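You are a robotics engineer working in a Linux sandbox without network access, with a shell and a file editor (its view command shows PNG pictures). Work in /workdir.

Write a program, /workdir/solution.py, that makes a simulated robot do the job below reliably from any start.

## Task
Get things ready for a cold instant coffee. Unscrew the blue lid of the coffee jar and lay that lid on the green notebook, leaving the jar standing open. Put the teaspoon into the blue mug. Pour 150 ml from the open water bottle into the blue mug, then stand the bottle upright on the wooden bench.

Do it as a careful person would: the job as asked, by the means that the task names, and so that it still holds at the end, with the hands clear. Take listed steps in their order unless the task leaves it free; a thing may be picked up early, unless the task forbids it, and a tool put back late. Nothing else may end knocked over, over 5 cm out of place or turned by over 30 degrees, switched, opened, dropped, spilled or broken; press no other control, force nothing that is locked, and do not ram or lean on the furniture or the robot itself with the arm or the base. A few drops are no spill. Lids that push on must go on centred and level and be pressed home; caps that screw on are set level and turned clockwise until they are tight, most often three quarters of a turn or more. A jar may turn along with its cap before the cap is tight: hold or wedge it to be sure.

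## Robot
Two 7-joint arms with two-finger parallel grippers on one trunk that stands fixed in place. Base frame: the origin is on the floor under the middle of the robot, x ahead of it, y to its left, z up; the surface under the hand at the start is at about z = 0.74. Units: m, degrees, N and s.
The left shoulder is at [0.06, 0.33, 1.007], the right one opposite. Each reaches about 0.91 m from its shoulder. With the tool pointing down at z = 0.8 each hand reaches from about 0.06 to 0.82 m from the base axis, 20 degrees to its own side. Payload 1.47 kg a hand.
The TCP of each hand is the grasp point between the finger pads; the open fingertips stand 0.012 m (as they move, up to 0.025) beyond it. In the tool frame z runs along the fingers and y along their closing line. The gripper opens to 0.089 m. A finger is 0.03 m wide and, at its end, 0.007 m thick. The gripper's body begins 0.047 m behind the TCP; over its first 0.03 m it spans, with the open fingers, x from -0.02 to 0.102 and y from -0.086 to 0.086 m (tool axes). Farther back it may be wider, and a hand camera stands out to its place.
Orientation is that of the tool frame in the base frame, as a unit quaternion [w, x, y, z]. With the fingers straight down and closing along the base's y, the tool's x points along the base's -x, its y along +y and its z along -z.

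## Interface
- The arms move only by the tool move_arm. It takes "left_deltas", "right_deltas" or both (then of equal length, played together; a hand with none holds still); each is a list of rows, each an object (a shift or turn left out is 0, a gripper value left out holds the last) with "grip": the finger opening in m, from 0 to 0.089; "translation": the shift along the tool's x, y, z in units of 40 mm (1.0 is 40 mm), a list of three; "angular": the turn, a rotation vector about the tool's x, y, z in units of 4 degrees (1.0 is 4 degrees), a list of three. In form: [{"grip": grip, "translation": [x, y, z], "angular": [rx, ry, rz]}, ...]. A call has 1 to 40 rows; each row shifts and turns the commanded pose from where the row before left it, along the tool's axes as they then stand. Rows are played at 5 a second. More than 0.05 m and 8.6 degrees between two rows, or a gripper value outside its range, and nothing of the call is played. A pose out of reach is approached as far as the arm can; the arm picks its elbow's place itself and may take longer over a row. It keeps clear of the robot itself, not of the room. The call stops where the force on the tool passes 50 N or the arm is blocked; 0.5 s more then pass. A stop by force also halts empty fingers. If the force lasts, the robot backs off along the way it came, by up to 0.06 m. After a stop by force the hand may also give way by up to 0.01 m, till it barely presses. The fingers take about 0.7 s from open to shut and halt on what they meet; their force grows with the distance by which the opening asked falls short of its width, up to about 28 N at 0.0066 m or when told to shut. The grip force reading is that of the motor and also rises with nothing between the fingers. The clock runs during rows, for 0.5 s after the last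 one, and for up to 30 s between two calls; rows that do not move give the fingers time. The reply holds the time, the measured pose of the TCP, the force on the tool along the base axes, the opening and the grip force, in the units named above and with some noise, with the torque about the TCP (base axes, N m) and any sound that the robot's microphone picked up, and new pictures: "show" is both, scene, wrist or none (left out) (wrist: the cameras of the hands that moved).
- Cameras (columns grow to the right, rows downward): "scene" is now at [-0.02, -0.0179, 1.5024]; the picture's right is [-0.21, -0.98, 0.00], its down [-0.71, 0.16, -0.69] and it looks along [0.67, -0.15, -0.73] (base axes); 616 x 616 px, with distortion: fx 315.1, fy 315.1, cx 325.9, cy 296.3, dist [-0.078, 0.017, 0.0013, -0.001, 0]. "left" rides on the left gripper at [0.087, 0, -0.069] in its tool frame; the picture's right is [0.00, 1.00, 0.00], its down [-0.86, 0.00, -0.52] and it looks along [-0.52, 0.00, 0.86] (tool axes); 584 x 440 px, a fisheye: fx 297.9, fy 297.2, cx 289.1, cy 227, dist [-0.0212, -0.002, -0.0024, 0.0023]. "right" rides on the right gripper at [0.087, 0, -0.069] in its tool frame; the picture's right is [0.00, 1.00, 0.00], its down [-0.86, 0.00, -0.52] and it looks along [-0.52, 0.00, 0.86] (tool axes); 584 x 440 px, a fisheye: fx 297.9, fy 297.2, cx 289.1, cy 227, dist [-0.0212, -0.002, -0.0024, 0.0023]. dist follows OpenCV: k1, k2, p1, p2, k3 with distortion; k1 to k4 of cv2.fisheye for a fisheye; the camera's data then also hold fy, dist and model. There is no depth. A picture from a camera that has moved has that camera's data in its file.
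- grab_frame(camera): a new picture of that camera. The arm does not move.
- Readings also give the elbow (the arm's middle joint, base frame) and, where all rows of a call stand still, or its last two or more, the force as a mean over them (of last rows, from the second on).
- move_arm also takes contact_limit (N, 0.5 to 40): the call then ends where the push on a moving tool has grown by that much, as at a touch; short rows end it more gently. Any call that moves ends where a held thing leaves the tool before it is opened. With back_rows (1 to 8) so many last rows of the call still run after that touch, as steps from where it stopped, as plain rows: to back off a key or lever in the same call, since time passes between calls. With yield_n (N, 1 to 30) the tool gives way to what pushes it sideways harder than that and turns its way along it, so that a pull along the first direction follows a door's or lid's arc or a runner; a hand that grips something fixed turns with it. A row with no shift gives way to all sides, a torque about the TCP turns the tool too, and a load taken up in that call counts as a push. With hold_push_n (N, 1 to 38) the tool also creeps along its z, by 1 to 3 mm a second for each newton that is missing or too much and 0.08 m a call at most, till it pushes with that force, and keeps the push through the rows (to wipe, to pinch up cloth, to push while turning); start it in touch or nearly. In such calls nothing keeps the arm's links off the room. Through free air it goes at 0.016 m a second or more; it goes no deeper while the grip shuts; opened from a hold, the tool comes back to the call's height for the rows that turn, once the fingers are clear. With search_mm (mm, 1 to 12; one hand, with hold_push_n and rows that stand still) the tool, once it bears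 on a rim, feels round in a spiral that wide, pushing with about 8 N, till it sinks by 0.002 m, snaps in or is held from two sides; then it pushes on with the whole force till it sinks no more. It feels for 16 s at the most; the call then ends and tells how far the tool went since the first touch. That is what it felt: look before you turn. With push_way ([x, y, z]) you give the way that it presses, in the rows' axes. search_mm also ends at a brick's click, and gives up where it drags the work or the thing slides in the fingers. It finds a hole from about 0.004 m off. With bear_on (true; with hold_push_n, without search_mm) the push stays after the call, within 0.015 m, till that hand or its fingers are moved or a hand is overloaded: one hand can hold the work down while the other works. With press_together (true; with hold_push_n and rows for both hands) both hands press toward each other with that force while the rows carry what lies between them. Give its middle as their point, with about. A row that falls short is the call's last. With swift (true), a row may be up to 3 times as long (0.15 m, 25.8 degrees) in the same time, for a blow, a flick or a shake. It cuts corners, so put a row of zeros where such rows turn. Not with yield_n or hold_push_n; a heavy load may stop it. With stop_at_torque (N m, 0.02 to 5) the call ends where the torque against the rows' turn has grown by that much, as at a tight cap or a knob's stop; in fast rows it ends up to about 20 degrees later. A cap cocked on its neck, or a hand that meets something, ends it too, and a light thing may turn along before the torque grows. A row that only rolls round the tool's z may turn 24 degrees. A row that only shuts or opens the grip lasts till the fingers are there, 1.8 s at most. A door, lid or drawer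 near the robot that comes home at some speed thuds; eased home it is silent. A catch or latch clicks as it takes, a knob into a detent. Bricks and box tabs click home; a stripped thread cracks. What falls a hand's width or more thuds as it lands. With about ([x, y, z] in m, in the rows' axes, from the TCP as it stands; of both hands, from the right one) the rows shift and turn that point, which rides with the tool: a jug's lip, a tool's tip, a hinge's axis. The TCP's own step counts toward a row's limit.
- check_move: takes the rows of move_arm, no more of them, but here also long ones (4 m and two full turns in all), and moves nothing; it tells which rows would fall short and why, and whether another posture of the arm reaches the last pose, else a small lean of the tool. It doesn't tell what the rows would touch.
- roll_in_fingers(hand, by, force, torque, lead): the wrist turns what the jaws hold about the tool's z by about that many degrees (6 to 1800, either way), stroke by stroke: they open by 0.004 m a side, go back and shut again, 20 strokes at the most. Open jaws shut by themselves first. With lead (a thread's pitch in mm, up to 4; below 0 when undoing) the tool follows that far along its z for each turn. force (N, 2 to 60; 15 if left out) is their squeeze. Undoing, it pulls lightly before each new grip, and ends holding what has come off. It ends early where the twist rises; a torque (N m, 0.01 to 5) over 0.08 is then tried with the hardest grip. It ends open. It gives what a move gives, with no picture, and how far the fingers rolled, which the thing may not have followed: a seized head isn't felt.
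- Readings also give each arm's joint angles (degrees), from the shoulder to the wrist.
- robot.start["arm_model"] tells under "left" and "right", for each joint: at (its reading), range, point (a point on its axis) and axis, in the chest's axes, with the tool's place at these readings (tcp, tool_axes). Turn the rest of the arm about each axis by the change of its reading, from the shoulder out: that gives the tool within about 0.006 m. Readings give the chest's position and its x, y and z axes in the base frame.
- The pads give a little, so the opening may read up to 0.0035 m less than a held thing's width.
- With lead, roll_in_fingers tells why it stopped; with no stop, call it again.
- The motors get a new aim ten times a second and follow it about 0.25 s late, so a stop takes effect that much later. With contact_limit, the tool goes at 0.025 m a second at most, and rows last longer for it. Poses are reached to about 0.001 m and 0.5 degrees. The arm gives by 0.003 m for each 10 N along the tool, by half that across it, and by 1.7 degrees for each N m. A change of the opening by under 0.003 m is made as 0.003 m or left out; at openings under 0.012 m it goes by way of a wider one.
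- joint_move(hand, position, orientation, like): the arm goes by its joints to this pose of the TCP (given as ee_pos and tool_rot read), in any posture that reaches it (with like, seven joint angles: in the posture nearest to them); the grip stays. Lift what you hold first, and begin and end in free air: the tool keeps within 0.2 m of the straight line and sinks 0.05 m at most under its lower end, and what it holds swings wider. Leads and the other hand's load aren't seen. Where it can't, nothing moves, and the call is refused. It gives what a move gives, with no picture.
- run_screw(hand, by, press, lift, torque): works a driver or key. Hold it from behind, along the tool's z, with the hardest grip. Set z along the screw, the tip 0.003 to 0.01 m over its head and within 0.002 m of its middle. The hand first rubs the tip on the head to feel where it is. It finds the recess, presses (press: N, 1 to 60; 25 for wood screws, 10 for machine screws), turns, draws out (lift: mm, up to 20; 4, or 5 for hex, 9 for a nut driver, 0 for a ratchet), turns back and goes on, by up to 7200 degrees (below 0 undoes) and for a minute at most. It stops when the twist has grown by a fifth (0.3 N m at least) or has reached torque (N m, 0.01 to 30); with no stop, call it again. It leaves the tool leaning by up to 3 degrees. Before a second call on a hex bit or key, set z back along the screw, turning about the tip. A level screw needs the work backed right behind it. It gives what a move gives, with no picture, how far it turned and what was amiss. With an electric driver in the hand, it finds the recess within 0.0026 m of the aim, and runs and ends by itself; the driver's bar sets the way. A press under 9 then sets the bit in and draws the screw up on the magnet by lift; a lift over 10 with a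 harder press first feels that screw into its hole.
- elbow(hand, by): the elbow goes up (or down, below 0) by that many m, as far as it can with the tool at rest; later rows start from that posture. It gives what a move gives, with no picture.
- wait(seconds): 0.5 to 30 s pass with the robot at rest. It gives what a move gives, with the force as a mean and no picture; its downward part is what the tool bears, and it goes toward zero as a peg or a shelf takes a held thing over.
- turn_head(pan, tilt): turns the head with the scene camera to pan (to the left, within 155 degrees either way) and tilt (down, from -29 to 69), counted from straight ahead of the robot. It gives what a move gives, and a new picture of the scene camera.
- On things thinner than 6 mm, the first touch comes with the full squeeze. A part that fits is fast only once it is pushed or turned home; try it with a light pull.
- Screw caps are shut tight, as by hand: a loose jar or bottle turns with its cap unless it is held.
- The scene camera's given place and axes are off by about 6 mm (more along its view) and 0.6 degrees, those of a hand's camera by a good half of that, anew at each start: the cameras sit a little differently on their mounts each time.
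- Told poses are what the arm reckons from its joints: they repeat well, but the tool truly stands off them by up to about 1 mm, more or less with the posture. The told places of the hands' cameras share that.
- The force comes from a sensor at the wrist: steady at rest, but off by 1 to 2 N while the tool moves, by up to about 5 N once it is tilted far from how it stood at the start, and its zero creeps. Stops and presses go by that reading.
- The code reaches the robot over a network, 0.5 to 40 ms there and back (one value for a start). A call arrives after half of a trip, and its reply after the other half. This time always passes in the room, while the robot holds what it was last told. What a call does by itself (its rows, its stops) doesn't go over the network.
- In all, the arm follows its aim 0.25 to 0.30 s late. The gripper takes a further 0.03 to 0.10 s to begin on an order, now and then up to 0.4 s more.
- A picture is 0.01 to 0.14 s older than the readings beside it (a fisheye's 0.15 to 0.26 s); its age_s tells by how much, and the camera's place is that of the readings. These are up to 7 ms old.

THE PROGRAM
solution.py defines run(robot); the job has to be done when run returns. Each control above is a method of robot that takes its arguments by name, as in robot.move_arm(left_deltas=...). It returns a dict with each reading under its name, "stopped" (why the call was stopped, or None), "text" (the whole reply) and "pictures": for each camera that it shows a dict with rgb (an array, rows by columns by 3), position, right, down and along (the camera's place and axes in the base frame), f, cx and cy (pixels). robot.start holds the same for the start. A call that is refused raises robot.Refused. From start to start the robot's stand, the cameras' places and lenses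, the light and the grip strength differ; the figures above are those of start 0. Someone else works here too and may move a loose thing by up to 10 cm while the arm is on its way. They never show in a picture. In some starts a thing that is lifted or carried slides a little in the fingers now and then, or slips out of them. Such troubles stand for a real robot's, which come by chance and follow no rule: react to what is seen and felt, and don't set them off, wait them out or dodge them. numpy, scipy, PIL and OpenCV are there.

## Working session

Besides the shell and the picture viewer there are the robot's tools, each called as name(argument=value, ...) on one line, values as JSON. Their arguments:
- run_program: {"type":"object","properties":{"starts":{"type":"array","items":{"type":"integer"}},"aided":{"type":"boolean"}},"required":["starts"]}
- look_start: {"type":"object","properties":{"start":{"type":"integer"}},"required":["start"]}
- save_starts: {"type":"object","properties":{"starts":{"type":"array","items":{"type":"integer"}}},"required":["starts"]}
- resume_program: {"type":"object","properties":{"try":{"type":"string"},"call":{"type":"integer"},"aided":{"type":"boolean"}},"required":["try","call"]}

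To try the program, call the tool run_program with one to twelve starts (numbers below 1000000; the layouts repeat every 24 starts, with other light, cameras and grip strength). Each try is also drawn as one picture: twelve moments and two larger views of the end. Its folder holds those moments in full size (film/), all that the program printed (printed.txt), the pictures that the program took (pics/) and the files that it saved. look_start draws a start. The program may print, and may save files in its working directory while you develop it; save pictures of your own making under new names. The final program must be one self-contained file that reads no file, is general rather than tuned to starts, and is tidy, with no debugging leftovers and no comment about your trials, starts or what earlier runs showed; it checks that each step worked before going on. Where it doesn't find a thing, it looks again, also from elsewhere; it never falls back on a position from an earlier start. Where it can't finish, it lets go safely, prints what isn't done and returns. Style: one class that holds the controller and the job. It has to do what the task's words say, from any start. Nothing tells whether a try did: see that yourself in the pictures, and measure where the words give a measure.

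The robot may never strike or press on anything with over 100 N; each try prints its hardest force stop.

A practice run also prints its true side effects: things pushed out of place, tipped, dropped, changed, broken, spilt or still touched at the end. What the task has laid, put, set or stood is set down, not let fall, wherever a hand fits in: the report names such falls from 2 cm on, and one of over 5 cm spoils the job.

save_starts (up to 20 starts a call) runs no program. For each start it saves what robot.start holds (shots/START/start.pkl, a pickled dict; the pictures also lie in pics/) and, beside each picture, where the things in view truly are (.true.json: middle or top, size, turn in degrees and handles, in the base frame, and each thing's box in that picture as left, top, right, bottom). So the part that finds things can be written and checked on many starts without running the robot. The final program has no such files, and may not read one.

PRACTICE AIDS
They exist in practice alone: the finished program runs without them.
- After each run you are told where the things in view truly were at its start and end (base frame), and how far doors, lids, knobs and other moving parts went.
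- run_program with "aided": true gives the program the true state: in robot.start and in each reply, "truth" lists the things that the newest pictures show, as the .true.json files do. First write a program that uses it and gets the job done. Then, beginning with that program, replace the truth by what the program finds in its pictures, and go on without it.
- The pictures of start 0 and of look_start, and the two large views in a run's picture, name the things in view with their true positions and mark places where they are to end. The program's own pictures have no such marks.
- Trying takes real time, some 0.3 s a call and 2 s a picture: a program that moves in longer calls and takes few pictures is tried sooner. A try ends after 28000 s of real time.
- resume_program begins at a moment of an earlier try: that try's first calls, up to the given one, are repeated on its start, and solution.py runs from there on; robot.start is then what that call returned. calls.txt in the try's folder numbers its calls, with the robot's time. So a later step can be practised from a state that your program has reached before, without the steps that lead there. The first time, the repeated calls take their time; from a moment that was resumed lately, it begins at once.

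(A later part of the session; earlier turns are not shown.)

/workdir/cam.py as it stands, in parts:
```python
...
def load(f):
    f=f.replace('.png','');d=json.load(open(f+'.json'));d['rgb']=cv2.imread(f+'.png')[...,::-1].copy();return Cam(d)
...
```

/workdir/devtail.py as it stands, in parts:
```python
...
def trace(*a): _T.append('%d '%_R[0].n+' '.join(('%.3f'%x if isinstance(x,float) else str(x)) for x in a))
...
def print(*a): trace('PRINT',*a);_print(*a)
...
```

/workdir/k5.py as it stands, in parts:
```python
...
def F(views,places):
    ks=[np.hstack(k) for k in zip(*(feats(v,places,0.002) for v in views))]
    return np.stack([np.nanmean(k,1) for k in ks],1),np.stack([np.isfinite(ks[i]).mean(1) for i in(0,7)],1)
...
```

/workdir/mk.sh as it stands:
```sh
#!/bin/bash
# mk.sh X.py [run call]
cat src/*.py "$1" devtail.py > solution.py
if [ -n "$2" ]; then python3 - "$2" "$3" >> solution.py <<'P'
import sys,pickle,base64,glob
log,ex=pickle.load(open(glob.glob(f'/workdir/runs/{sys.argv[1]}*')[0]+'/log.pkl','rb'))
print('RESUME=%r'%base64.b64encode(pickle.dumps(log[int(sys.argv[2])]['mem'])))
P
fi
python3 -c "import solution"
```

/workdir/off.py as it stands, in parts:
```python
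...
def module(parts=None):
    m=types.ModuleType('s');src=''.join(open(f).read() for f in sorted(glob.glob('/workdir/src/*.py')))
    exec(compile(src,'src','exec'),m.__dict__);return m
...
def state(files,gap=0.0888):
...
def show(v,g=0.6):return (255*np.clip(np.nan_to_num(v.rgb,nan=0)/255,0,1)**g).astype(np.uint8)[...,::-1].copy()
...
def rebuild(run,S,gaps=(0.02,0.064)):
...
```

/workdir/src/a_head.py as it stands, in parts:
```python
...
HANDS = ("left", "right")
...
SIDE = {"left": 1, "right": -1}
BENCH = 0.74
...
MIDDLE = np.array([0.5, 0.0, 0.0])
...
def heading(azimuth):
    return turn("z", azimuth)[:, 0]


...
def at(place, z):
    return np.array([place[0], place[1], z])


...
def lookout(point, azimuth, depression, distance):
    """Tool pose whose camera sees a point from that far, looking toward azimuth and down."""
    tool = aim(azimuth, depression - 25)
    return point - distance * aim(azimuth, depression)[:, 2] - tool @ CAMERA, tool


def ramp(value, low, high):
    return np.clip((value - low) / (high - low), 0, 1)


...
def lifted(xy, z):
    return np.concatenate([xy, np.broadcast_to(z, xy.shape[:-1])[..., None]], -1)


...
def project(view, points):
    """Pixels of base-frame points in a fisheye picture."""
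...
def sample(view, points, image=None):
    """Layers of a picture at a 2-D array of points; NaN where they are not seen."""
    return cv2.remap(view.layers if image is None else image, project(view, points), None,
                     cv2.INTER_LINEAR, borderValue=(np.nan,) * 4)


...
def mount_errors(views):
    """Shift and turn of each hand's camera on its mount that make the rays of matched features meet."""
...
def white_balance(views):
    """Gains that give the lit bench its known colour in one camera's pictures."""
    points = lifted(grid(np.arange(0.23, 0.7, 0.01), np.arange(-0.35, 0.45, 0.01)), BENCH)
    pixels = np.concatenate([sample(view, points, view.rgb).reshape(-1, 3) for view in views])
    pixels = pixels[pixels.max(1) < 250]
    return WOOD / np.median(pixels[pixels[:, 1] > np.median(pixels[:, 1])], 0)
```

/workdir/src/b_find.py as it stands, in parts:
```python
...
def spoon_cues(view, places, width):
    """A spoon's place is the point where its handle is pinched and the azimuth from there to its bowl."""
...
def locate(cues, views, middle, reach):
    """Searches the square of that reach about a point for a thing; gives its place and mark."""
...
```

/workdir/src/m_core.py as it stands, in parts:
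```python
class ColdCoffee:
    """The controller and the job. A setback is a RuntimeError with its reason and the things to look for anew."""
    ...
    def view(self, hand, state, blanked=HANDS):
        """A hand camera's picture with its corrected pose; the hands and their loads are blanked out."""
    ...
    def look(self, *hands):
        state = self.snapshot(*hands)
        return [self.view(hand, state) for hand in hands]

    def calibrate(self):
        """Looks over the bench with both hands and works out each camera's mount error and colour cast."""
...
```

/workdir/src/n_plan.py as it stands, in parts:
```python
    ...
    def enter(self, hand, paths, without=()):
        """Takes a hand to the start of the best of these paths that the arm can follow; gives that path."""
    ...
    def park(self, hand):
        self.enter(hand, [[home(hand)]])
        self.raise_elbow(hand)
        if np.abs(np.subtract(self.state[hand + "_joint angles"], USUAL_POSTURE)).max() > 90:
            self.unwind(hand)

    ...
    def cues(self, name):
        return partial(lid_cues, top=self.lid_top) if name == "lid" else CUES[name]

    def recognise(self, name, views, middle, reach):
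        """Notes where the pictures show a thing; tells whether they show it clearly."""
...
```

```bash
cd /workdir; awk '{print $1,$2,$4}' runs/032_start120028/calls.txt | sed -n 1,130p | awk '{ if($3==p){n++} else {if(p)printf "%s:%s x%d | ",s,p,n; p=$3;n=1;s=$1" "$2"s"} } END{print s,p,n}'; ls runs/032_start120028/pics/*.png | xargs -n1 basename | tr '\n' ' '; cat off.py
```

```text
1 2.0s:move_arm x6 | 7 28.8s:check_move x1 | 8 32.9s:move_arm x1 | 9 34.2s:elbow x1 | 10 34.2s:check_move x1 | 11 38.4s:move_arm x1 | 12 39.2s:elbow x1 | 13 39.3s:check_move x1 | 14 42.9s:move_arm x1 | 15 42.9s:check_move x1 | 16 46.5s:move_arm x2 | 18 47.5s:check_move x1 | 19 49.9s:move_arm x1 | 20 49.9s:check_move x1 | 21 52.2s:move_arm x2 | 23 53.2s:check_move x1 | 24 58.0s:move_arm x1 | 25 59.1s:elbow x1 | 26 59.2s:check_move x1 | 27 63.9s:move_arm x1 | 28 64.8s:elbow x1 | 29 72.2s:check_move x9 | 38 74.5s:move_arm x3 | 41 88.1s:check_move x1 | 42 88.8s:move_arm x1 | 43 89.6s:elbow x1 | 44 89.7s:check_move x1 | 45 100.9s:move_arm x2 | 47 104.2s:elbow x1 | 48 105.2s:move_arm x1 | 49 105.3s:check_move x1 | 50 108.3s:move_arm x2 | 52 109.3s:check_move x1 | 53 111.0s:move_arm x16 | 69 171.7s:roll_in_fingers x1 | 70 172.5s:move_arm x4 | 74 180.8s:check_move x1 | 75 188.3s:move_arm x2 | 77 191.1s:elbow x1 | 78 191.2s:check_move x1 | 79 204.3s:move_arm x13 | 92 230.8s:check_move x1 | 93 239.2s:move_arm x3 | 96 241.5s:check_move x1 | 97 242.2s:move_arm x1 | 98 243.1s:elbow x1 | 99 243.1s:check_move x1 | 100 247.2s:move_arm x1 | 101 248.1s:elbow x1 | 102 249.0s:move_arm x2 | 104 250.3s:check_move x12 | 116 251.4s:elbow x1 | 117 251.4s:check_move x13 | 130 252.4s move_arm 1
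000_left.png 000_right.png 000_scene.png 002_left.png 002_right.png 005_left.png 005_right.png 007_left.png 007_right.png 022_left.png 022_right.png 028_left.png 028_right.png 050_right.png 059_left.png 059_right.png 068_left.png 068_right.png 070_left.png 070_right.png 072_left.png 072_right.png 075_left.png 075_right.png 077_left.png 077_right.png 080_left.png 080_right.png 100_right.png 102_right.png 104_right.png 106_right.png 109_right.png 117_right.png 125_left.png 125_right.png 174_left.png 174_right.png 222_left.png 222_right.png 271_left.png 271_right.png 319_left.png 319_right.png 368_left.png 368_right.png 416_left.png 416_right.png 465_left.png 465_right.png # offline helpers: rebuild states from saved pictures
import json,glob,pickle,cv2,numpy as np,importlib.util,sys,types,os
from scipy.spatial.transform import Rotation
np.set_printoptions(precision=4,suppress=True,linewidth=180)
def module(parts=None):
    m=types.ModuleType('s');src=''.join(open(f).read() for f in sorted(glob.glob('/workdir/src/*.py')))
    exec(compile(src,'src','exec'),m.__dict__);return m
CT=np.array([[0,1,0],[-0.8557,0,-0.5175],[-0.5175,0,0.8557]])
def pic(f):
    f=f.replace('.png','');d=json.load(open(f+'.json'));d['rgb']=cv2.imread(f+'.png')[...,::-1].copy();return d
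def state(files,gap=0.0888):
    st={'pictures':{}}
    for h,y in(('left',2),('right',-2)):
        st[h+'_ee_pos']=[0,y,3];st[h+'_tool_rot']=[1,0,0,0];st[h+'_finger_gap']=gap
    for f in files:
        h='left' if 'left' in os.path.basename(f) else 'right';d=pic(f);st['pictures'][h]=d
        M=np.array([d['right'],d['down'],d['along']]);R=Rotation.from_matrix(M.T@CT)
        st[h+'_ee_pos']=np.array(d['position'])-R.apply([0.087,0,-0.069]);x,y,z,w=R.as_quat();st[h+'_tool_rot']=[w,x,y,z]
    return st
def show(v,g=0.6):return (255*np.clip(np.nan_to_num(v.rgb,nan=0)/255,0,1)**g).astype(np.uint8)[...,::-1].copy()
def replay(run,S):
    """returns controller with the run's calibration and the list of states that have pictures"""
    log,ex=pickle.load(open(f'{run}/log.pkl','rb'))
    files={h:sorted(glob.glob(f'{run}/pics/*_{h}.png')) for h in('left','right')};k={'left':0,'right':0};out=[]
    for st in log:
        for h in('left','right'):
            if h in st['pictures']:
                while np.abs(np.array(json.load(open(files[h][k[h]][:-3]+'json'))['position'])-st['pictures'][h]['position']).max()>2e-4:k[h]+=1
                st['pictures'][h]['rgb']=cv2.imread(files[h][k[h]])[...,::-1].copy();st['pictures'][h]['file']=files[h][k[h]];k[h]+=1
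        if st['pictures']:out.append(st)
    c=S.ColdCoffee(types.SimpleNamespace(start=log[0]));c.mount=ex['mount'];c.gains=ex['gains'];c.log=log;c.extra=ex.get('extra')
    return c,out
def sideview(S,v,rgb,ax,z0=0.73,z1=0.965,w=0.05,res=0.00025,gam=0.55,prof=None):
    d=np.array([ax[0]-v.place[0],ax[1]-v.place[1],0]);d/=np.linalg.norm(d);r=np.array([d[1],-d[0],0])
    u=np.arange(-w,w,res);z=np.arange(z1,z0,-res)
    X=np.array([ax[0],ax[1],0])+u[None,:,None]*r+z[:,None,None]*np.array([0,0,1])
    im=(255*(cv2.remap(rgb,S.project(v,X),None,cv2.INTER_CUBIC)/255.)**gam).astype(np.uint8)[...,::-1].copy()
    for zz in np.arange(np.ceil(z0*100)/100,z1,0.01):
        y=int(round((z1-zz)/res));cv2.putText(im,'%.2f'%zz,(2,y+4),0,0.35,(0,255,255),1)
        for uu in np.arange(-0.04,0.041,0.01): cv2.circle(im,(int(round((uu+w)/res)),y),1,(0,0,255),-1)
    return im
def unroll(S,v,rgb,ax,rad,z0,z1,res=0.00025,span=80,gam=0.55,far=False):
    a0=np.arctan2(v.place[1]-ax[1],v.place[0]-ax[0])+(np.pi if far else 0)
    a=a0+np.radians(np.linspace(-span,span,300));z=np.arange(z1,z0,-res);r=rad(z) if callable(rad) else rad+0*z
    X=np.stack(np.broadcast_arrays(ax[0]+r[:,None]*np.cos(a),ax[1]+r[:,None]*np.sin(a),z[:,None]),-1)
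    im=(255*(cv2.remap(rgb,S.project(v,X),None,cv2.INTER_CUBIC)/255.)**gam).astype(np.uint8)[...,::-1].copy()
    for zz in np.arange(np.ceil(z0*100)/100,z1,0.01):
        y=int(round((z1-zz)/res));cv2.putText(im,'%.2f'%zz,(2,y+4),0,0.35,(0,255,255),1)
        for x in(75,150,225):cv2.circle(im,(x,y),1,(0,0,255),-1)
    return im
def topview(S,v,rgb,ctr,z,w=0.05,res=0.00025,gam=0.5,circles=()):
    u=np.arange(w,-w,-res);X=S.lifted(S.grid(u,u)+ctr,z)
    im=(255*(cv2.remap(rgb,S.project(v,X),None,cv2.INTER_CUBIC)/255.)**gam).astype(np.uint8)[...,::-1].copy()
    for r in circles:
        for a in np.radians(np.arange(0,360,15)):cv2.circle(im,(int(round((w+r*np.cos(a))/res)),int(round((w+r*np.sin(a))/res))),1,(0,0,255),-1)
    return im
def rebuild(run,S,gaps=(0.02,0.064)):
    import re
    ns=sorted({os.path.basename(f)[:3] for f in glob.glob(f'{run}/pics/*.png')})
    sts=[]
    for n in ns:
        st=state([f for f in glob.glob(f'{run}/pics/{n}_*.png') if 'scene' not in f]);st['n']=int(n);sts.append(st)
    c=S.ColdCoffee(types.SimpleNamespace(start=sts[0]))
    views=[c.view(h,s) for s in sts[:4] for h in S.HANDS]
    c.gains={h:S.white_balance([v for v in views if v.hand==h]) for h in S.HANDS};c.mount=S.mount_errors(views)
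    for st in sts[-19:]:st['left_finger_gap'],st['right_finger_gap']=gaps
    return c,sts
def plot(curves,w=420,h=300,title='',yl=None,marks=()):
    im=np.full((h,w,3),255,np.uint8);x0=min(c[0].min() for c in curves);x1=max(c[0].max() for c in curves)
    y0,y1=yl or (min(np.nanmin(c[1]) for c in curves),max(np.nanmax(c[1]) for c in curves))
    f=lambda x,y:np.stack([(x-x0)/(x1-x0)*(w-1),(y1-y)/(y1-y0)*(h-20)+10],-1)
    for x in np.arange(np.ceil(x0*100)/100,x1,0.01):
        p=int(f(x,0)[0]);cv2.line(im,(p,0),(p,h),(220,220,220));cv2.putText(im,'%.2f'%x,(p-12,h-2),0,0.33,(0,0,0))
    cv2.line(im,(0,int(f(x0,0)[1])),(w,int(f(x0,0)[1])),(180,180,180))
    for k,(x,y) in enumerate(curves):
        ok=np.isfinite(y);cv2.polylines(im,[(f(x[ok],y[ok])*8).astype(np.int32)],False,[(255,0,0),(0,150,0),(0,0,255),(0,0,0),(200,0,200),(0,160,200)][k%6],1,cv2.LINE_AA,3)
    cv2.putText(im,'%s %.2f..%.2f'%(title,y0,y1),(4,12),0,0.4,(0,0,0));cv2.rectangle(im,(0,0),(w-1,h-1),(0,0,0));return im
```

View /workdir/runs/032_start120028/film.png

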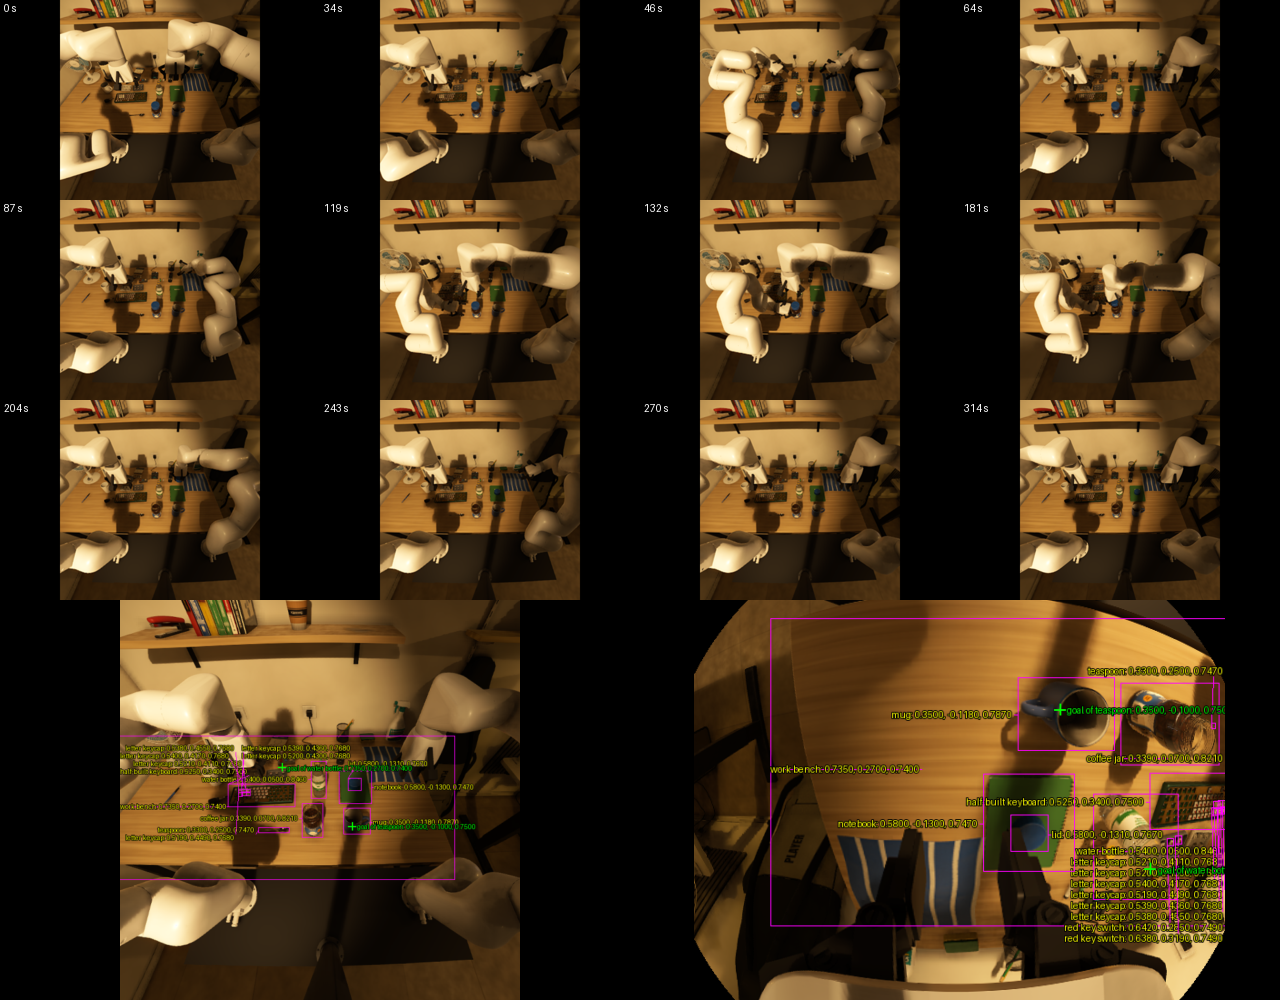

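```bash
cd /workdir; cat > k20.py <<'P'
from off import *
S=module();run='runs/032_start120028'
c,sts=rebuild(run,S,(0.0888,0.0888))
print(c.mount,c.gains)
by={s['n']:s for s in sts}
true=np.array([0.33,0.25,-90.])
def rep(lbl,views,mid,reach):
    p,m=S.locate(S.spoon_cues,views,mid,reach);q,k=S.locate(S.spoon_cues,views,true,0.03)
    kinds=lambda pl:[round(float(np.nanmean(np.hstack(x))),2) for x in zip(*(S.spoon_cues(v,pl[None],0.002) for v in views))]
    print(lbl,p,round(m,2),kinds(p),'| true',q,round(k,2),kinds(q));return p
v0=[c.view('left',by[n]) for n in (0,2,5,7)]
rep('survey',v0,S.MIDDLE,0.7)
for i,v in enumerate(v0):rep(' view%d'%i,[v],S.MIDDLE,0.7)
v1=[c.view(h,by[n]) for n in (22,28) for h in S.HANDS]
p=rep('find',v1,S.MIDDLE,0.7);rep('find L',v1[0::2],S.MIDDLE,0.7);rep('find R',v1[1::2],S.MIDDLE,0.7)
v2=[c.view('right',by[50])];p2=rep('close',v2,p,0.1)
ims=[]
for v,pl in [(v,None) for v in v0]+[(v1[0],p),(v1[1],p),(v1[2],p),(v1[3],p),(v2[0],p2)]:
    im=show(v)
    for x,col in((true,(0,255,0)),(pl,(0,0,255))):
        if x is None:continue
        a=S.project(v,np.array([S.at(x,0.75)+d*S.heading(x[2])+0.03*s*S.heading(x[2]+90) for d,s in((-0.07,-1),(0.11,-1),(0.11,1),(-0.07,1))]))
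        cv2.polylines(im,[a.astype(np.int32)],True,col,1)
    ims.append(cv2.resize(im,None,fx=0.75,fy=0.75,interpolation=cv2.INTER_AREA))
cv2.imwrite('v/a.png',np.vstack([np.hstack(ims[i:i+3]) for i in(0,3,6)]))
P
python3 k20.py 2>&1 | grep -v Warn
```

```text
  kinds=lambda pl:[round(float(np.nanmean(np.hstack(x))),2) for x in zip(*(S.spoon_cues(v,pl[None],0.002) for v in views))]
{'left': array([0.0009, 0.0033, 0.0023, 0.002 , 0.0012, 0.0002]), 'right': array([-0.0013,  0.0038,  0.0018,  0.0029, -0.0006, -0.0051])} {'left': array([1.1474, 1.2332, 1.3473]), 'right': array([0.8601, 0.8232, 0.8252])}
survey [  0.3289   0.2724 -90.7102] 0.51 [0.69, 0.47, 0.46] | true [  0.3342   0.2679 -96.5322] 0.52 [0.58, 0.51, 0.5]
 view0 [  0.3239   0.2691 -83.8339] 0.56 [0.86, 0.43, 0.59] | true [  0.3277   0.2694 -86.9819] 0.55 [0.86, 0.41, 0.58]
 view1 [  0.3288   0.2693 -88.6646] 0.51 [0.72, 0.56, 0.41] | true [  0.3344   0.2681 -96.9949] 0.56 [0.54, 0.64, 0.54]
 view2 [  0.3295   0.2702 -90.5055] 0.52 [0.76, 0.52, 0.43] | true [  0.3294   0.2701 -90.5027] 0.52 [0.76, 0.52, 0.43]
 view3 [  0.3289   0.2735 -91.0015] 0.64 [0.77, 0.57, 0.67] | true [  0.3289   0.2735 -91.0422] 0.64 [0.77, 0.57, 0.66]
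find [  0.826   -0.0907 162.9803] 0.28 [0.22, 0.54, 0.2] | true [  0.3319   0.2707 -91.3946] 0.22 [0.12, 0.23, 0.48]
find L [  0.6997   0.3225 -97.0881] 0.41 [0.33, 0.89, 0.73] | true [  0.2846   0.2131 -16.0322] 0.34 [0.29, 0.32, 0.71]
find R [ 0.4182  0.0959 -2.2923] 0.36 [0.24, 0.47, 0.57] | true [  0.3348   0.258  -84.0517] 0.18 [0.17, 0.12, 0.36]
close [  0.8307  -0.0601 177.7996] 0.53 [0.54, 0.66, 0.47] | true [   0.361    0.149 -183.5  ] 0.0 [nan, nan, nan]
```

View /workdir/v/a.png

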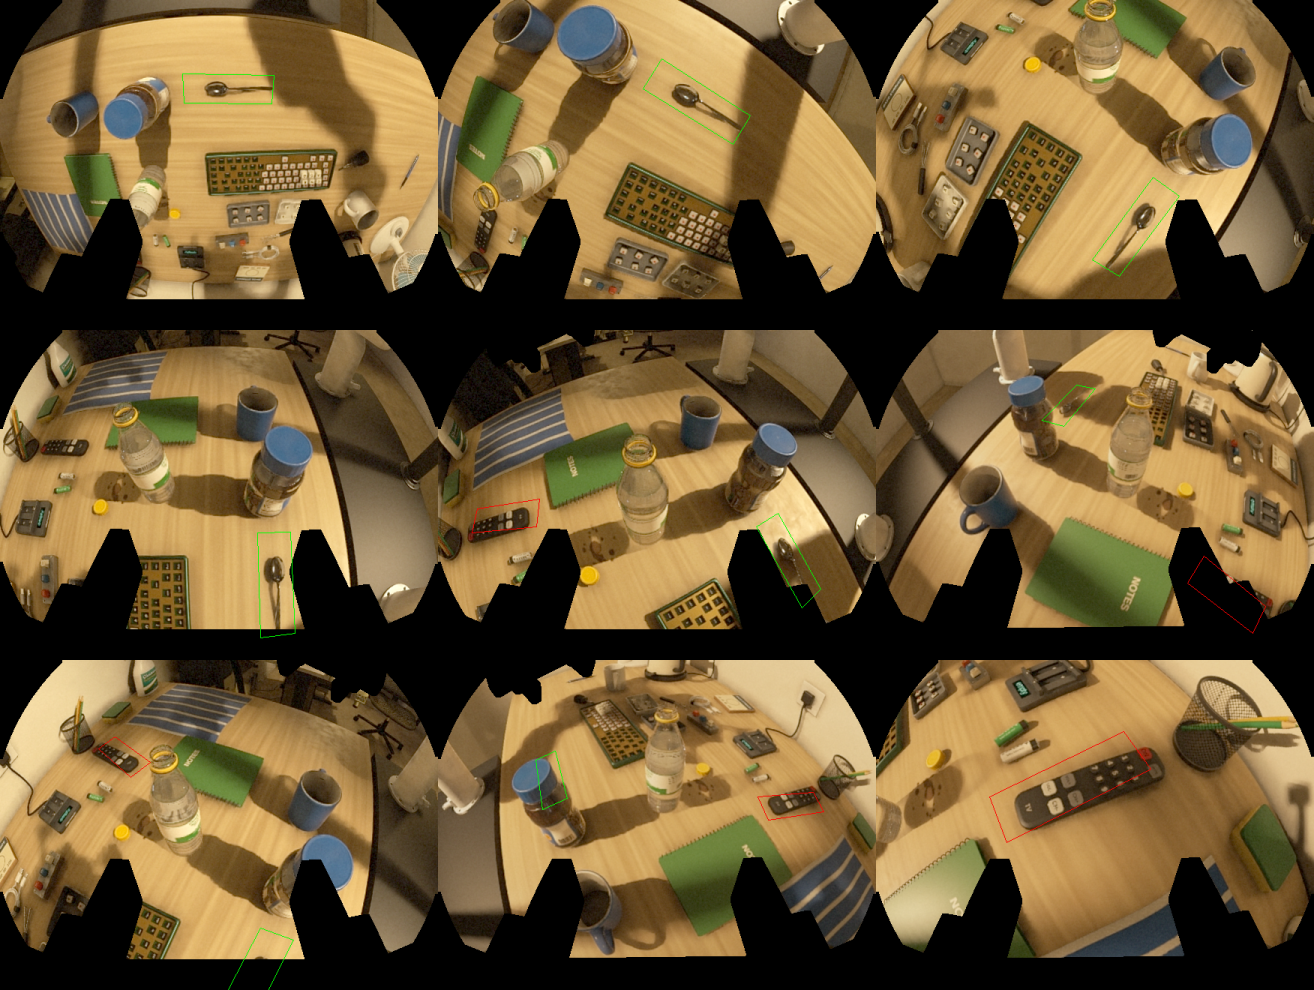

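```bash
cd /workdir; nproc; free -g | sed -n 2p; cat > k21.py <<'P'
# dataset: calibration + early pictures of every run
from off import *
import multiprocessing as mp,warnings;warnings.simplefilter('ignore')
S=module()
def one(run):
    cv2.setNumThreads(1)
    try:
        ns=sorted({os.path.basename(f)[:3] for f in glob.glob(f'{run}/pics/*.png')})
        fl=lambda n:[f for f in glob.glob(f'{run}/pics/{n}_*.png') if 'scene' not in f]
        sts=[state(fl(n)) for n in ns[:4]]
        c=S.ColdCoffee(types.SimpleNamespace(start=sts[0]))
        views=[c.view(h,s) for s in sts for h in S.HANDS]
        c.gains={h:S.white_balance([v for v in views if v.hand==h]) for h in S.HANDS};c.mount=S.mount_errors(views)
        views=[c.view(h,s) for s in sts for h in S.HANDS]
        jar=S.locate(S.lid_cues,views,S.MIDDLE,0.7)[0];y0=round((jar[1]+0.03)/0.05)*0.05
        return run,dict(gains=c.gains,mount=c.mount,y0=y0,files=[fl(n) for n in ns])
    except Exception as e: return run,None
if __name__=='__main__':
    runs=[r for p in('024','026','027','029','032') for r in sorted(glob.glob(f'runs/{p}_*'))]
    D={r:d for r,d in mp.Pool(os.cpu_count()).map(one,runs) if d};pickle.dump(D,open('cal.pkl','wb'));print(len(D),len(runs))
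P
time OMP_NUM_THREADS=1 python3 k21.py
```

```text
2
Mem:               3           0           3           0           0           3
54 54
real	2m14.818s
user	4m7.248s
sys	0m2.539s
```

```bash
cd /workdir; cat > x9.py <<'P'

class Dev(ColdCoffee):
    def go(s):
        views=s.calibrate()
        for name in("jar","mug","bottle"):s.recognise(name,views,MIDDLE,0.7)
        for h in HANDS:s.park(h)
        y0=s.places["jar"][1]+0.03
        for hand,pts,azs in(("left",[(0.33,0.17+y0)]*4,(-90,-120,-60,-150)),("left",[(0.33,0.42+y0),(0.5,0.45+y0),(0.53,0.24+y0),(0.66,0.35+y0),(0.66,0.15+y0),(0.78,0.3+y0),(0.78,0.1+y0)],[-90]*7),("right",[(0.8,-0.17+y0),(0.68,-0.1+y0),(0.72,-0.4+y0),(0.5,-0.33+y0),(0.33,-0.33+y0)],[-90]*5)):
            for p,az in zip(pts,azs):
                try: s.enter(hand,[[lookout(at(p,BENCH),SIDE[hand]*a,72,d)] for d in(0.25,0.32) for a in(az,-120,-60,-150)]);s.look(hand)
                except RuntimeError as e: trace(p,e)
            s.park(hand)
P
./mk.sh x9.py && echo ok
```

```text
ok
```

run_program(starts=[120028,60,62,63], aided=true)

```text
start 120028: the program ran to its end; ended at 205 s after 99 calls; force stops 0; side effects: none; picture: runs/033_start120028/film.png
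truly, at the start (base frame, m): coffee jar middle [0.34, 0.07, 0.821], turned -90.0 degrees; teaspoon middle [0.33, 0.25, 0.747], turned -90.0 degrees; mug middle [0.35, -0.118, 0.787], turned -90.0 degrees; water bottle middle [0.54, 0.05, 0.846], turned -90.0 degrees; work bench top [0.735, 0.27, 0.74], turned -90.0 degrees; lid middle [0.34, 0.07, 0.893], turned -90.0 degrees; notebook middle [0.58, -0.13, 0.747], turned -90.0 degrees; half-built keyboard middle [0.525, 0.34, 0.75], turned -87.0 degrees
truly, at the end (base frame, m): coffee jar middle [0.34, 0.07, 0.821], turned -90.0 degrees; teaspoon middle [0.33, 0.25, 0.747], turned -90.0 degrees; mug middle [0.35, -0.118, 0.787], turned -90.0 degrees; water bottle middle [0.54, 0.05, 0.846], turned -90.0 degrees; work bench top [0.735, 0.27, 0.74], turned -90.0 degrees; lid middle [0.34, 0.07, 0.893], turned -90.0 degrees; ctrl key socket middle [0.492, 0.253, 0.747], slid to -0.0 (shut 0.0, open 0.0); left key socket middle [0.493, 0.234, 0.747], slid to -0.0 (shut 0.0, open 0.0); down key socket middle [0.494, 0.215, 0.747], slid to -0.0 (shut 0.0, open 0.0); right key socket middle [0.495, 0.196, 0.747], slid to -0.0 (shut 0.0, open 0.0); shift key socket middle [0.511, 0.242, 0.747], slid to -0.0 (shut 0.0, open 0.0); up key socket middle [0.513, 0.216, 0.747], slid to -0.0 (shut 0.0, open 0.0); end key socket middle [0.514, 0.197, 0.747], slid to -0.0 (shut 0.0, open 0.0); enter key socket middle [0.531, 0.228, 0.747], slid to -0.0 (shut 0.0, open 0.0); page down key socket middle [0.532, 0.198, 0.747], slid to -0.0 (shut 0.0, open 0.0); half-built keyboard middle [0.525, 0.34, 0.75], turned -87.0 degrees
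truly, parts that move: right key socket slides from 0 (shut) to 0 (open) mm: -0 at the start, -0 to -0 on the way, -0 at the end; down key socket slides from 0 (shut) to 0 (open) mm: -0 at the start, -0 to -0 on the way, -0 at the end; left key socket slides from 0 (shut) to 0 (open) mm: -0 at the start, -0 to -0 on the way, -0 at the end; ctrl key socket slides from 0 (shut) to 0 (open) mm: -0 at the start, -0 to -0 on the way, -0 at the end; end key socket slides from 0 (shut) to 0 (open) mm: -0 at the start, -0 to -0 on the way, -0 at the end; up key socket slides from 0 (shut) to 0 (open) mm: -0 at the start, -0 to -0 on the way, -0 at the end; shift key socket slides from 0 (shut) to 0 (open) mm: -0 at the start, -0 to -0 on the way, -0 at the end; fn key socket slides from 0 (shut) to 0 (open) mm: -0 at the start, -0 to -0 on the way, -0 at the end

start 60: the program ran to its end; ended at 196 s after 103 calls; force stops 0; side effects: none; picture: runs/033_start60/film.png
truly, at the start (base frame, m): coffee jar middle [0.34, -0.03, 0.821], turned -90.0 degrees; teaspoon middle [0.33, 0.15, 0.747], turned -90.0 degrees; mug middle [0.35, -0.218, 0.787], turned -90.0 degrees; water bottle middle [0.54, -0.05, 0.846], turned -90.0 degrees; work bench top [0.735, 0.17, 0.74], turned -90.0 degrees; lid middle [0.34, -0.03, 0.893], turned -90.0 degrees; half-built keyboard middle [0.525, 0.24, 0.75], turned -87.0 degrees; letter keycap middle [0.521, 0.311, 0.768], turned -90.0 degrees; letter keycap middle [0.52, 0.33, 0.768], turned -90.0 degrees; letter keycap middle [0.54, 0.317, 0.768], turned -90.0 degrees; letter keycap middle [0.519, 0.349, 0.768], turned -90.0 degrees; letter keycap middle [0.539, 0.336, 0.768], turned -90.0 degrees; letter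 keycap middle [0.538, 0.355, 0.768], turned -90.0 degrees; notebook middle [0.58, -0.23, 0.747], turned -90.0 degrees
truly, at the end (base frame, m): coffee jar middle [0.34, -0.03, 0.821], turned -90.0 degrees; teaspoon middle [0.33, 0.15, 0.747], turned -90.0 degrees; mug middle [0.35, -0.218, 0.787], turned -90.0 degrees; water bottle middle [0.54, -0.05, 0.846], turned -90.0 degrees; work bench top [0.735, 0.17, 0.74], turned -90.0 degrees; lid middle [0.34, -0.03, 0.893], turned -90.0 degrees; switch stem middle [0.486, 0.259, 0.761], slid to -0.0 (shut 0.0, open 0.003); switch stem middle [0.482, 0.33, 0.761], slid to -0.0 (shut 0.0, open 0.003); switch stem middle [0.505, 0.263, 0.761], slid to -0.0 (shut 0.0, open 0.003); switch stem middle [0.504, 0.282, 0.761], slid to -0.0 (shut 0.0, open 0.003); switch stem middle [0.506, 0.244, 0.761], slid to -0.0 (shut 0.0, open 0.003); switch stem middle [0.503, 0.301, 0.761], slid to -0.0 (shut 0.0, open 0.003); switch stem middle [0.507, 0.225, 0.761], slid to -0.0 (shut 0.0, open 0.003); switch stem middle [0.481, 0.354, 0.761], slid to -0.0 (shut 0.0, open 0.003); letter keycap middle [0.521, 0.311, 0.768], turned -90.0 degrees; letter keycap middle [0.52, 0.33, 0.768], turned -90.0 degrees
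truly, parts that move: alt key socket slides from 0 (shut) to 0 (open) mm: -0 at the start, -0 to -0 on the way, -0 at the end; fn key socket slides from 0 (shut) to 0 (open) mm: -0 at the start, -0 to -0 on the way, -0 at the end; ctrl key socket slides from 0 (shut) to 0 (open) mm: -0 at the start, -0 to -0 on the way, -0 at the end; comma key socket slides from 0 (shut) to 0 (open) mm: -0 at the start, -0 to -0 on the way, -0 at the end; dot key socket slides from 0 (shut) to 0 (open) mm: -0 at the start, -0 to -0 on the way, -0 at the end; slash key socket slides from 0 (shut) to 0 (open) mm: -0 at the start, -0 to -0 on the way, -0 at the end; left key socket slides from 0 (shut) to 0 (open) mm: -0 at the start, -0 to -0 on the way, -0 at the end; letter l key socket slides from 0 (shut) to 0 (open) mm: -0 at the start, -0 to -0 on the way, -0 at the end

start 62: the program ran to its end; ended at 198 s after 95 calls; force stops 0; side effects: none; picture: runs/033_start62/film.png
truly, at the start (base frame, m): coffee jar middle [0.34, 0.02, 0.821], turned -90.0 degrees; teaspoon middle [0.33, 0.2, 0.747], turned -90.0 degrees; mug middle [0.35, -0.168, 0.787], turned -90.0 degrees; water bottle middle [0.54, 0.0, 0.846], turned -90.0 degrees; work bench top [0.735, 0.22, 0.74], turned -90.0 degrees; lid middle [0.34, 0.02, 0.893], turned -90.0 degrees; fn key socket middle [0.491, 0.222, 0.747], slid to -0.0 (shut 0.0, open 0.0); alt key socket middle [0.49, 0.24, 0.747], slid to -0.0 (shut 0.0, open 0.0); half-built keyboard middle [0.525, 0.29, 0.75], turned -87.0 degrees; letter keycap middle [0.521, 0.361, 0.768], turned -90.0 degrees; letter keycap middle [0.54, 0.367, 0.768], turned -90.0 degrees; letter keycap middle [0.52, 0.38, 0.768], turned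 -90.0 degrees; letter keycap middle [0.539, 0.386, 0.768], turned -90.0 degrees; letter keycap middle [0.519, 0.399, 0.768], turned -90.0 degrees; letter keycap middle [0.538, 0.405, 0.768], turned -90.0 degrees; red key switch middle [0.642, 0.235, 0.749], turned -96.0 degrees
truly, at the end (base frame, m): coffee jar middle [0.34, 0.02, 0.821], turned -90.0 degrees; teaspoon middle [0.33, 0.2, 0.747], turned -90.0 degrees; mug middle [0.35, -0.168, 0.787], turned -90.0 degrees; water bottle middle [0.54, 0.0, 0.846], turned -90.0 degrees; work bench top [0.735, 0.22, 0.74], turned -90.0 degrees; lid middle [0.34, 0.02, 0.893], turned -90.0 degrees; switch stem middle [0.486, 0.309, 0.761], slid to -0.0 (shut 0.0, open 0.003); switch stem middle [0.507, 0.275, 0.761], slid to -0.0 (shut 0.0, open 0.003); switch stem middle [0.506, 0.294, 0.761], slid to -0.0 (shut 0.0, open 0.003); switch stem middle [0.505, 0.313, 0.761], slid to -0.0 (shut 0.0, open 0.003); switch stem middle [0.504, 0.332, 0.761], slid to -0.0 (shut 0.0, open 0.003); alt key socket middle [0.49, 0.24, 0.747], slid to -0.0 (shut 0.0, open 0.0); switch stem middle [0.526, 0.266, 0.761], slid to -0.0 (shut 0.0, open 0.003); switch stem middle [0.525, 0.285, 0.761], slid to -0.0 (shut 0.0, open 0.003); fn key socket middle [0.491, 0.222, 0.747], slid to -0.0 (shut 0.0, open 0.0); switch stem middle [0.524, 0.304, 0.761], slid to -0.0 (shut 0.0, open 0.003)
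truly, parts that move: fn key socket slides from 0 (shut) to 0 (open) mm: -0 at the start, -0 to -0 on the way, -0 at the end; alt key socket slides from 0 (shut) to 0 (open) mm: -0 at the start, -0 to -0 on the way, -0 at the end; ctrl key socket slides from 0 (shut) to 0 (open) mm: -0 at the start, -0 to -0 on the way, -0 at the end; left key socket slides from 0 (shut) to 0 (open) mm: -0 at the start, -0 to -0 on the way, -0 at the end; down key socket slides from 0 (shut) to 0 (open) mm: -0 at the start, -0 to -0 on the way, -0 at the end; shift key socket slides from 0 (shut) to 0 (open) mm: -0 at the start, -0 to -0 on the way, -0 at the end; slash key socket slides from 0 (shut) to 0 (open) mm: -0 at the start, -0 to -0 on the way, -0 at the end; right key socket slides from 0 (shut) to 0 (open) mm: -0 at the start, -0 to -0 on the way, -0 at the end

start 63: the program ran to its end; ended at 210 s after 99 calls; force stops 0; side effects: none; picture: runs/033_start63/film.png
truly, at the start (base frame, m): coffee jar middle [0.34, 0.07, 0.821], turned -90.0 degrees; teaspoon middle [0.33, 0.25, 0.747], turned -90.0 degrees; mug middle [0.35, -0.118, 0.787], turned -90.0 degrees; water bottle middle [0.54, 0.05, 0.846], turned -90.0 degrees; work bench top [0.735, 0.27, 0.74], turned -90.0 degrees; lid middle [0.34, 0.07, 0.893], turned -90.0 degrees; notebook middle [0.58, -0.13, 0.747], turned -90.0 degrees
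truly, at the end (base frame, m): coffee jar middle [0.34, 0.07, 0.821], turned -90.0 degrees; teaspoon middle [0.33, 0.25, 0.747], turned -90.0 degrees; mug middle [0.35, -0.118, 0.787], turned -90.0 degrees; water bottle middle [0.54, 0.05, 0.846], turned -90.0 degrees; work bench top [0.735, 0.27, 0.74], turned -90.0 degrees; lid middle [0.34, 0.07, 0.893], turned -90.0 degrees; ctrl key socket middle [0.492, 0.253, 0.747], slid to -0.0 (shut 0.0, open 0.0); left key socket middle [0.493, 0.234, 0.747], slid to -0.0 (shut 0.0, open 0.0); down key socket middle [0.494, 0.215, 0.747], slid to -0.0 (shut 0.0, open 0.0); right key socket middle [0.495, 0.196, 0.747], slid to -0.0 (shut 0.0, open 0.0); shift key socket middle [0.511, 0.242, 0.747], slid to -0.0 (shut 0.0, open 0.0); up key socket middle [0.513, 0.216, 0.747], slid to -0.0 (shut 0.0, open 0.0); end key socket middle [0.514, 0.197, 0.747], slid to -0.0 (shut 0.0, open 0.0); quote key socket middle [0.529, 0.259, 0.747], slid to -0.0 (shut 0.0, open 0.0); enter key socket middle [0.531, 0.228, 0.747], slid to -0.0 (shut 0.0, open 0.0); page down key socket middle [0.532, 0.198, 0.747], slid to -0.0 (shut 0.0, open 0.0)
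truly, parts that move: right key socket slides from 0 (shut) to 0 (open) mm: -0 at the start, -0 to -0 on the way, -0 at the end; down key socket slides from 0 (shut) to 0 (open) mm: -0 at the start, -0 to -0 on the way, -0 at the end; left key socket slides from 0 (shut) to 0 (open) mm: -0 at the start, -0 to -0 on the way, -0 at the end; ctrl key socket slides from 0 (shut) to 0 (open) mm: -0 at the start, -0 to -0 on the way, -0 at the end; end key socket slides from 0 (shut) to 0 (open) mm: -0 at the start, -0 to -0 on the way, -0 at the end; up key socket slides from 0 (shut) to 0 (open) mm: -0 at the start, -0 to -0 on the way, -0 at the end; fn key socket slides from 0 (shut) to 0 (open) mm: -0 at the start, -0 to -0 on the way, -0 at the end; page down key socket slides from 0 (shut) to 0 (open) mm: -0 at the start, -0 to -0 on the way, -0 at the end
```

```bash
cd /workdir; cp solution_029.py solution.py; for d in runs/033_*; do echo $d $(ls $d/pics/*.png | wc -l) $(grep -c 'no clear' $d/trace.txt); done
```

```text
runs/033_start120028 25 0
runs/033_start60 25 0
runs/033_start62 25 0
runs/033_start63 25 0
```

```bash
cd /workdir; cat > k22.py <<'P'
from off import *
import multiprocessing as mp,warnings;warnings.simplefilter('ignore')
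S=module();D=pickle.load(open('cal.pkl','rb'))
def ctl(d):
    c=S.ColdCoffee(types.SimpleNamespace(start=None));c.gains=d['gains'];c.mount=d['mount'];return c
def vw(c,f,gap=0.0888):
    h='left' if 'left' in os.path.basename(f) else 'right';return c.view(h,state([f],gap))
def bowl(p):return p[...,:2]+0.066*np.stack([np.cos(np.radians(p[...,2])),np.sin(np.radians(p[...,2]))],-1)
def away(cues,true):
    def f(view,places,width):
        far=np.linalg.norm((bowl(places)+places[:,:2])/2-(bowl(true)+true[:2])/2,axis=1)>0.1
        return [np.where(far[:,None],k,-1) for k in cues(view,places,width)]
    return f
def false_best(views,true,mid,reach):
    real=S.spoon_cues;S.spoon_cues=away(real,true)
    try:return S.locate(S.spoon_cues,views,mid,reach)
    finally:S.spoon_cues=real
def kinds(views,p):return np.array([np.nanmean(np.hstack(x)) for x in zip(*(S.spoon_cues(v,p[None],0.002) for v in views))])
def survey(run):
    d=D[run];c=ctl(d);true=np.array([0.33,0.171+d['y0'],-90.])
    V=[vw(c,f) for fs in d['files'][:4] for f in fs if 'left' in f]
    p,m=S.locate(S.spoon_cues,V,true,0.02);q,k=false_best(V,true,S.MIDDLE,0.7)
    return run,p,m,q,k,kinds(V,p),kinds(V,q)
def close(a):
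    run,i=a;d=D[[r for r in D if r.endswith(run[8:]) and r[5:8] in('029','032')][0]];c=ctl(d);true=np.array([0.33,0.171+d['y0'],-90.])
    f=sorted(f for f in glob.glob(run+'/pics/*.png') if 'scene' not in f)[8+i];v=vw(c,f)
    mid=v.place+v.axes[2]*(0.74-v.place[2])/v.axes[2][2];mid[2]=0;mid[0]-=0.066
    p,m=S.locate(S.spoon_cues,[v],true,0.02) if i<4 else (None,np.nan);q,k=false_best([v],true,mid,0.17)
    return f,p,m,q,k,kinds([v],p) if i<4 else None,kinds([v],q)
if __name__=='__main__':
    cv2.setNumThreads(1);P=mp.Pool(2)
    A=P.map(survey,list(D));B=P.map(close,[(r,i) for r in sorted(glob.glob('runs/033_*')) for i in range(16)])
    pickle.dump((A,B),open('sp.pkl','wb'));np.set_printoptions(precision=2)
    for lbl,X in(('survey',A),('close',B)):
        T=sorted([x for x in X if x[1] is not None],key=lambda x:x[2]);F=sorted(X,key=lambda x:-x[4])
        print(lbl,'true',np.array([x[2] for x in T])[[0,1,2,4,len(T)//2,-1]],'false',np.array([x[4] for x in F])[[0,1,2,4,len(F)//2]])
        e=np.array([x[1] for x in T]);e[:,1]=(e[:,1]-0.171+0.025)%0.05-0.025;print('  mean',(e.mean(0)*[1000,1000,1]),'sd',e.std(0)*[1000,1000,1],'max',np.abs(e-e.mean(0)).max(0)*[1000,1000,1])
        for x in T[:3]:print('  T',x[0][5:],x[1],round(x[2],2),x[5])
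        for x in F[:4]:print('  F',x[0][5:],x[3],round(x[4],2),x[6])
P
time OMP_NUM_THREADS=1 python3 k22.py
```

```text
survey true [0.51 0.53 0.55 0.56 0.61 0.73] false [0.48 0.46 0.46 0.45 0.39]
  mean [330.93  -2.15 -90.3 ] sd [2.92 0.99 2.19] max [6.66 3.58 4.54]
  T 032_start120028 [  0.33   0.27 -90.71] 0.51 [0.69 0.47 0.46]
  T 026_start17 [  0.33   0.27 -88.14] 0.53 [0.79 0.51 0.44]
  T 024_start17 [  0.34   0.27 -93.9 ] 0.55 [0.75 0.57 0.46]
  F 032_start96003 [  0.62   0.36 -86.79] 0.48 [0.41 0.67 0.49]
  F 032_start2400 [ 0.62  0.3  86.72] 0.46 [0.43 0.76 0.36]
  F 024_start6 [  0.62   0.35 -86.85] 0.46 [0.38 0.69 0.45]
  F 029_start60 [  0.62   0.35 -86.81] 0.45 [0.38 0.67 0.44]
close true [0.66 0.67 0.69 0.7  0.75 0.88] false [0.67 0.64 0.64 0.63 0.49]
  mean [329.58  -2.3  -90.13] sd [0.76 1.66 0.53] max [1.47 4.29 1.02]
  T 033_start62/pics/024_left.png [  0.33   0.22 -90.9 ] 0.66 [0.7  0.65 0.65]
  T 033_start120028/pics/024_left.png [  0.33   0.27 -90.3 ] 0.67 [0.6  0.83 0.71]
  T 033_start120028/pics/032_left.png [  0.33   0.27 -89.78] 0.69 [0.56 0.84 0.89]
  F 033_start63/pics/082_left.png [  0.69   0.32 -87.47] 0.67 [0.6  0.89 0.64]
  F 033_start63/pics/070_left.png [ 0.69  0.39 93.  ] 0.64 [0.59 0.83 0.59]
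  F 033_start63/pics/103_right.png [  0.83  -0.06 176.25] 0.64 [0.78 0.86 0.5 ]
  F 033_start62/pics/098_right.png [   0.83   -0.11 -182.93] 0.64 [0.73 0.96 0.48]
real	1m14.968s
user	2m9.952s
sys	0m13.374s
```

```bash
cd /workdir; cat > k23.py <<'P'
from k22 import *
A,B=pickle.load(open('sp.pkl','rb'));np.set_printoptions(precision=2)
def cal(f):
    run=f.split('/pics')[0];return D[run] if run in D else D[[r for r in D if r.endswith(run[8:]) and r[5:8] in('029','032')][0]]
def patch(v,p,lbl):
    a,b=np.meshgrid(np.arange(-0.07,0.115,0.0008),np.arange(-0.036,0.036,0.0008))
    sp=(a+1j*b)*np.exp(1j*np.radians(p[2]));X=S.lifted(p[:2]+np.stack([sp.real,sp.imag],-1),0.75)
    im=(255*np.clip(np.nan_to_num(S.sample(v,X,v.rgb))/255,0,1)**0.6).astype(np.uint8)[...,::-1]
    L=S.sample(v,X);t=(255*S.ramp(np.nan_to_num(L[...,0],nan=-2),-1.7,-0.3)).astype(np.uint8)
    im=np.vstack([im,np.dstack([t]*3)]).copy();cv2.putText(im,lbl,(2,11),0,0.4,(0,255,255));return im
ims=[]
for x in sorted(A,key=lambda x:x[2])[:2]:
    d=D[x[0]];c=ctl(d)
    ims+=[patch(vw(c,[f for f in fs if 'left' in f][0]),x[1],'T%.2f'%x[2]) for fs in d['files'][1:4]]
for x in sorted([x for x in B if x[1] is not None],key=lambda x:x[2])[:12:2]:ims.append(patch(vw(ctl(cal(x[0])),x[0]),x[1],'T%.2f'%x[2]))
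for x in sorted(B,key=lambda x:-x[4])[:24:2]:ims.append(patch(vw(ctl(cal(x[0])),x[0]),x[3],'F%.2f'%x[4]))
cv2.imwrite('v/a.png',np.vstack([np.hstack(ims[i:i+6]) for i in range(0,24,6)]))
P
python3 k23.py
```

```text
(no output)
```

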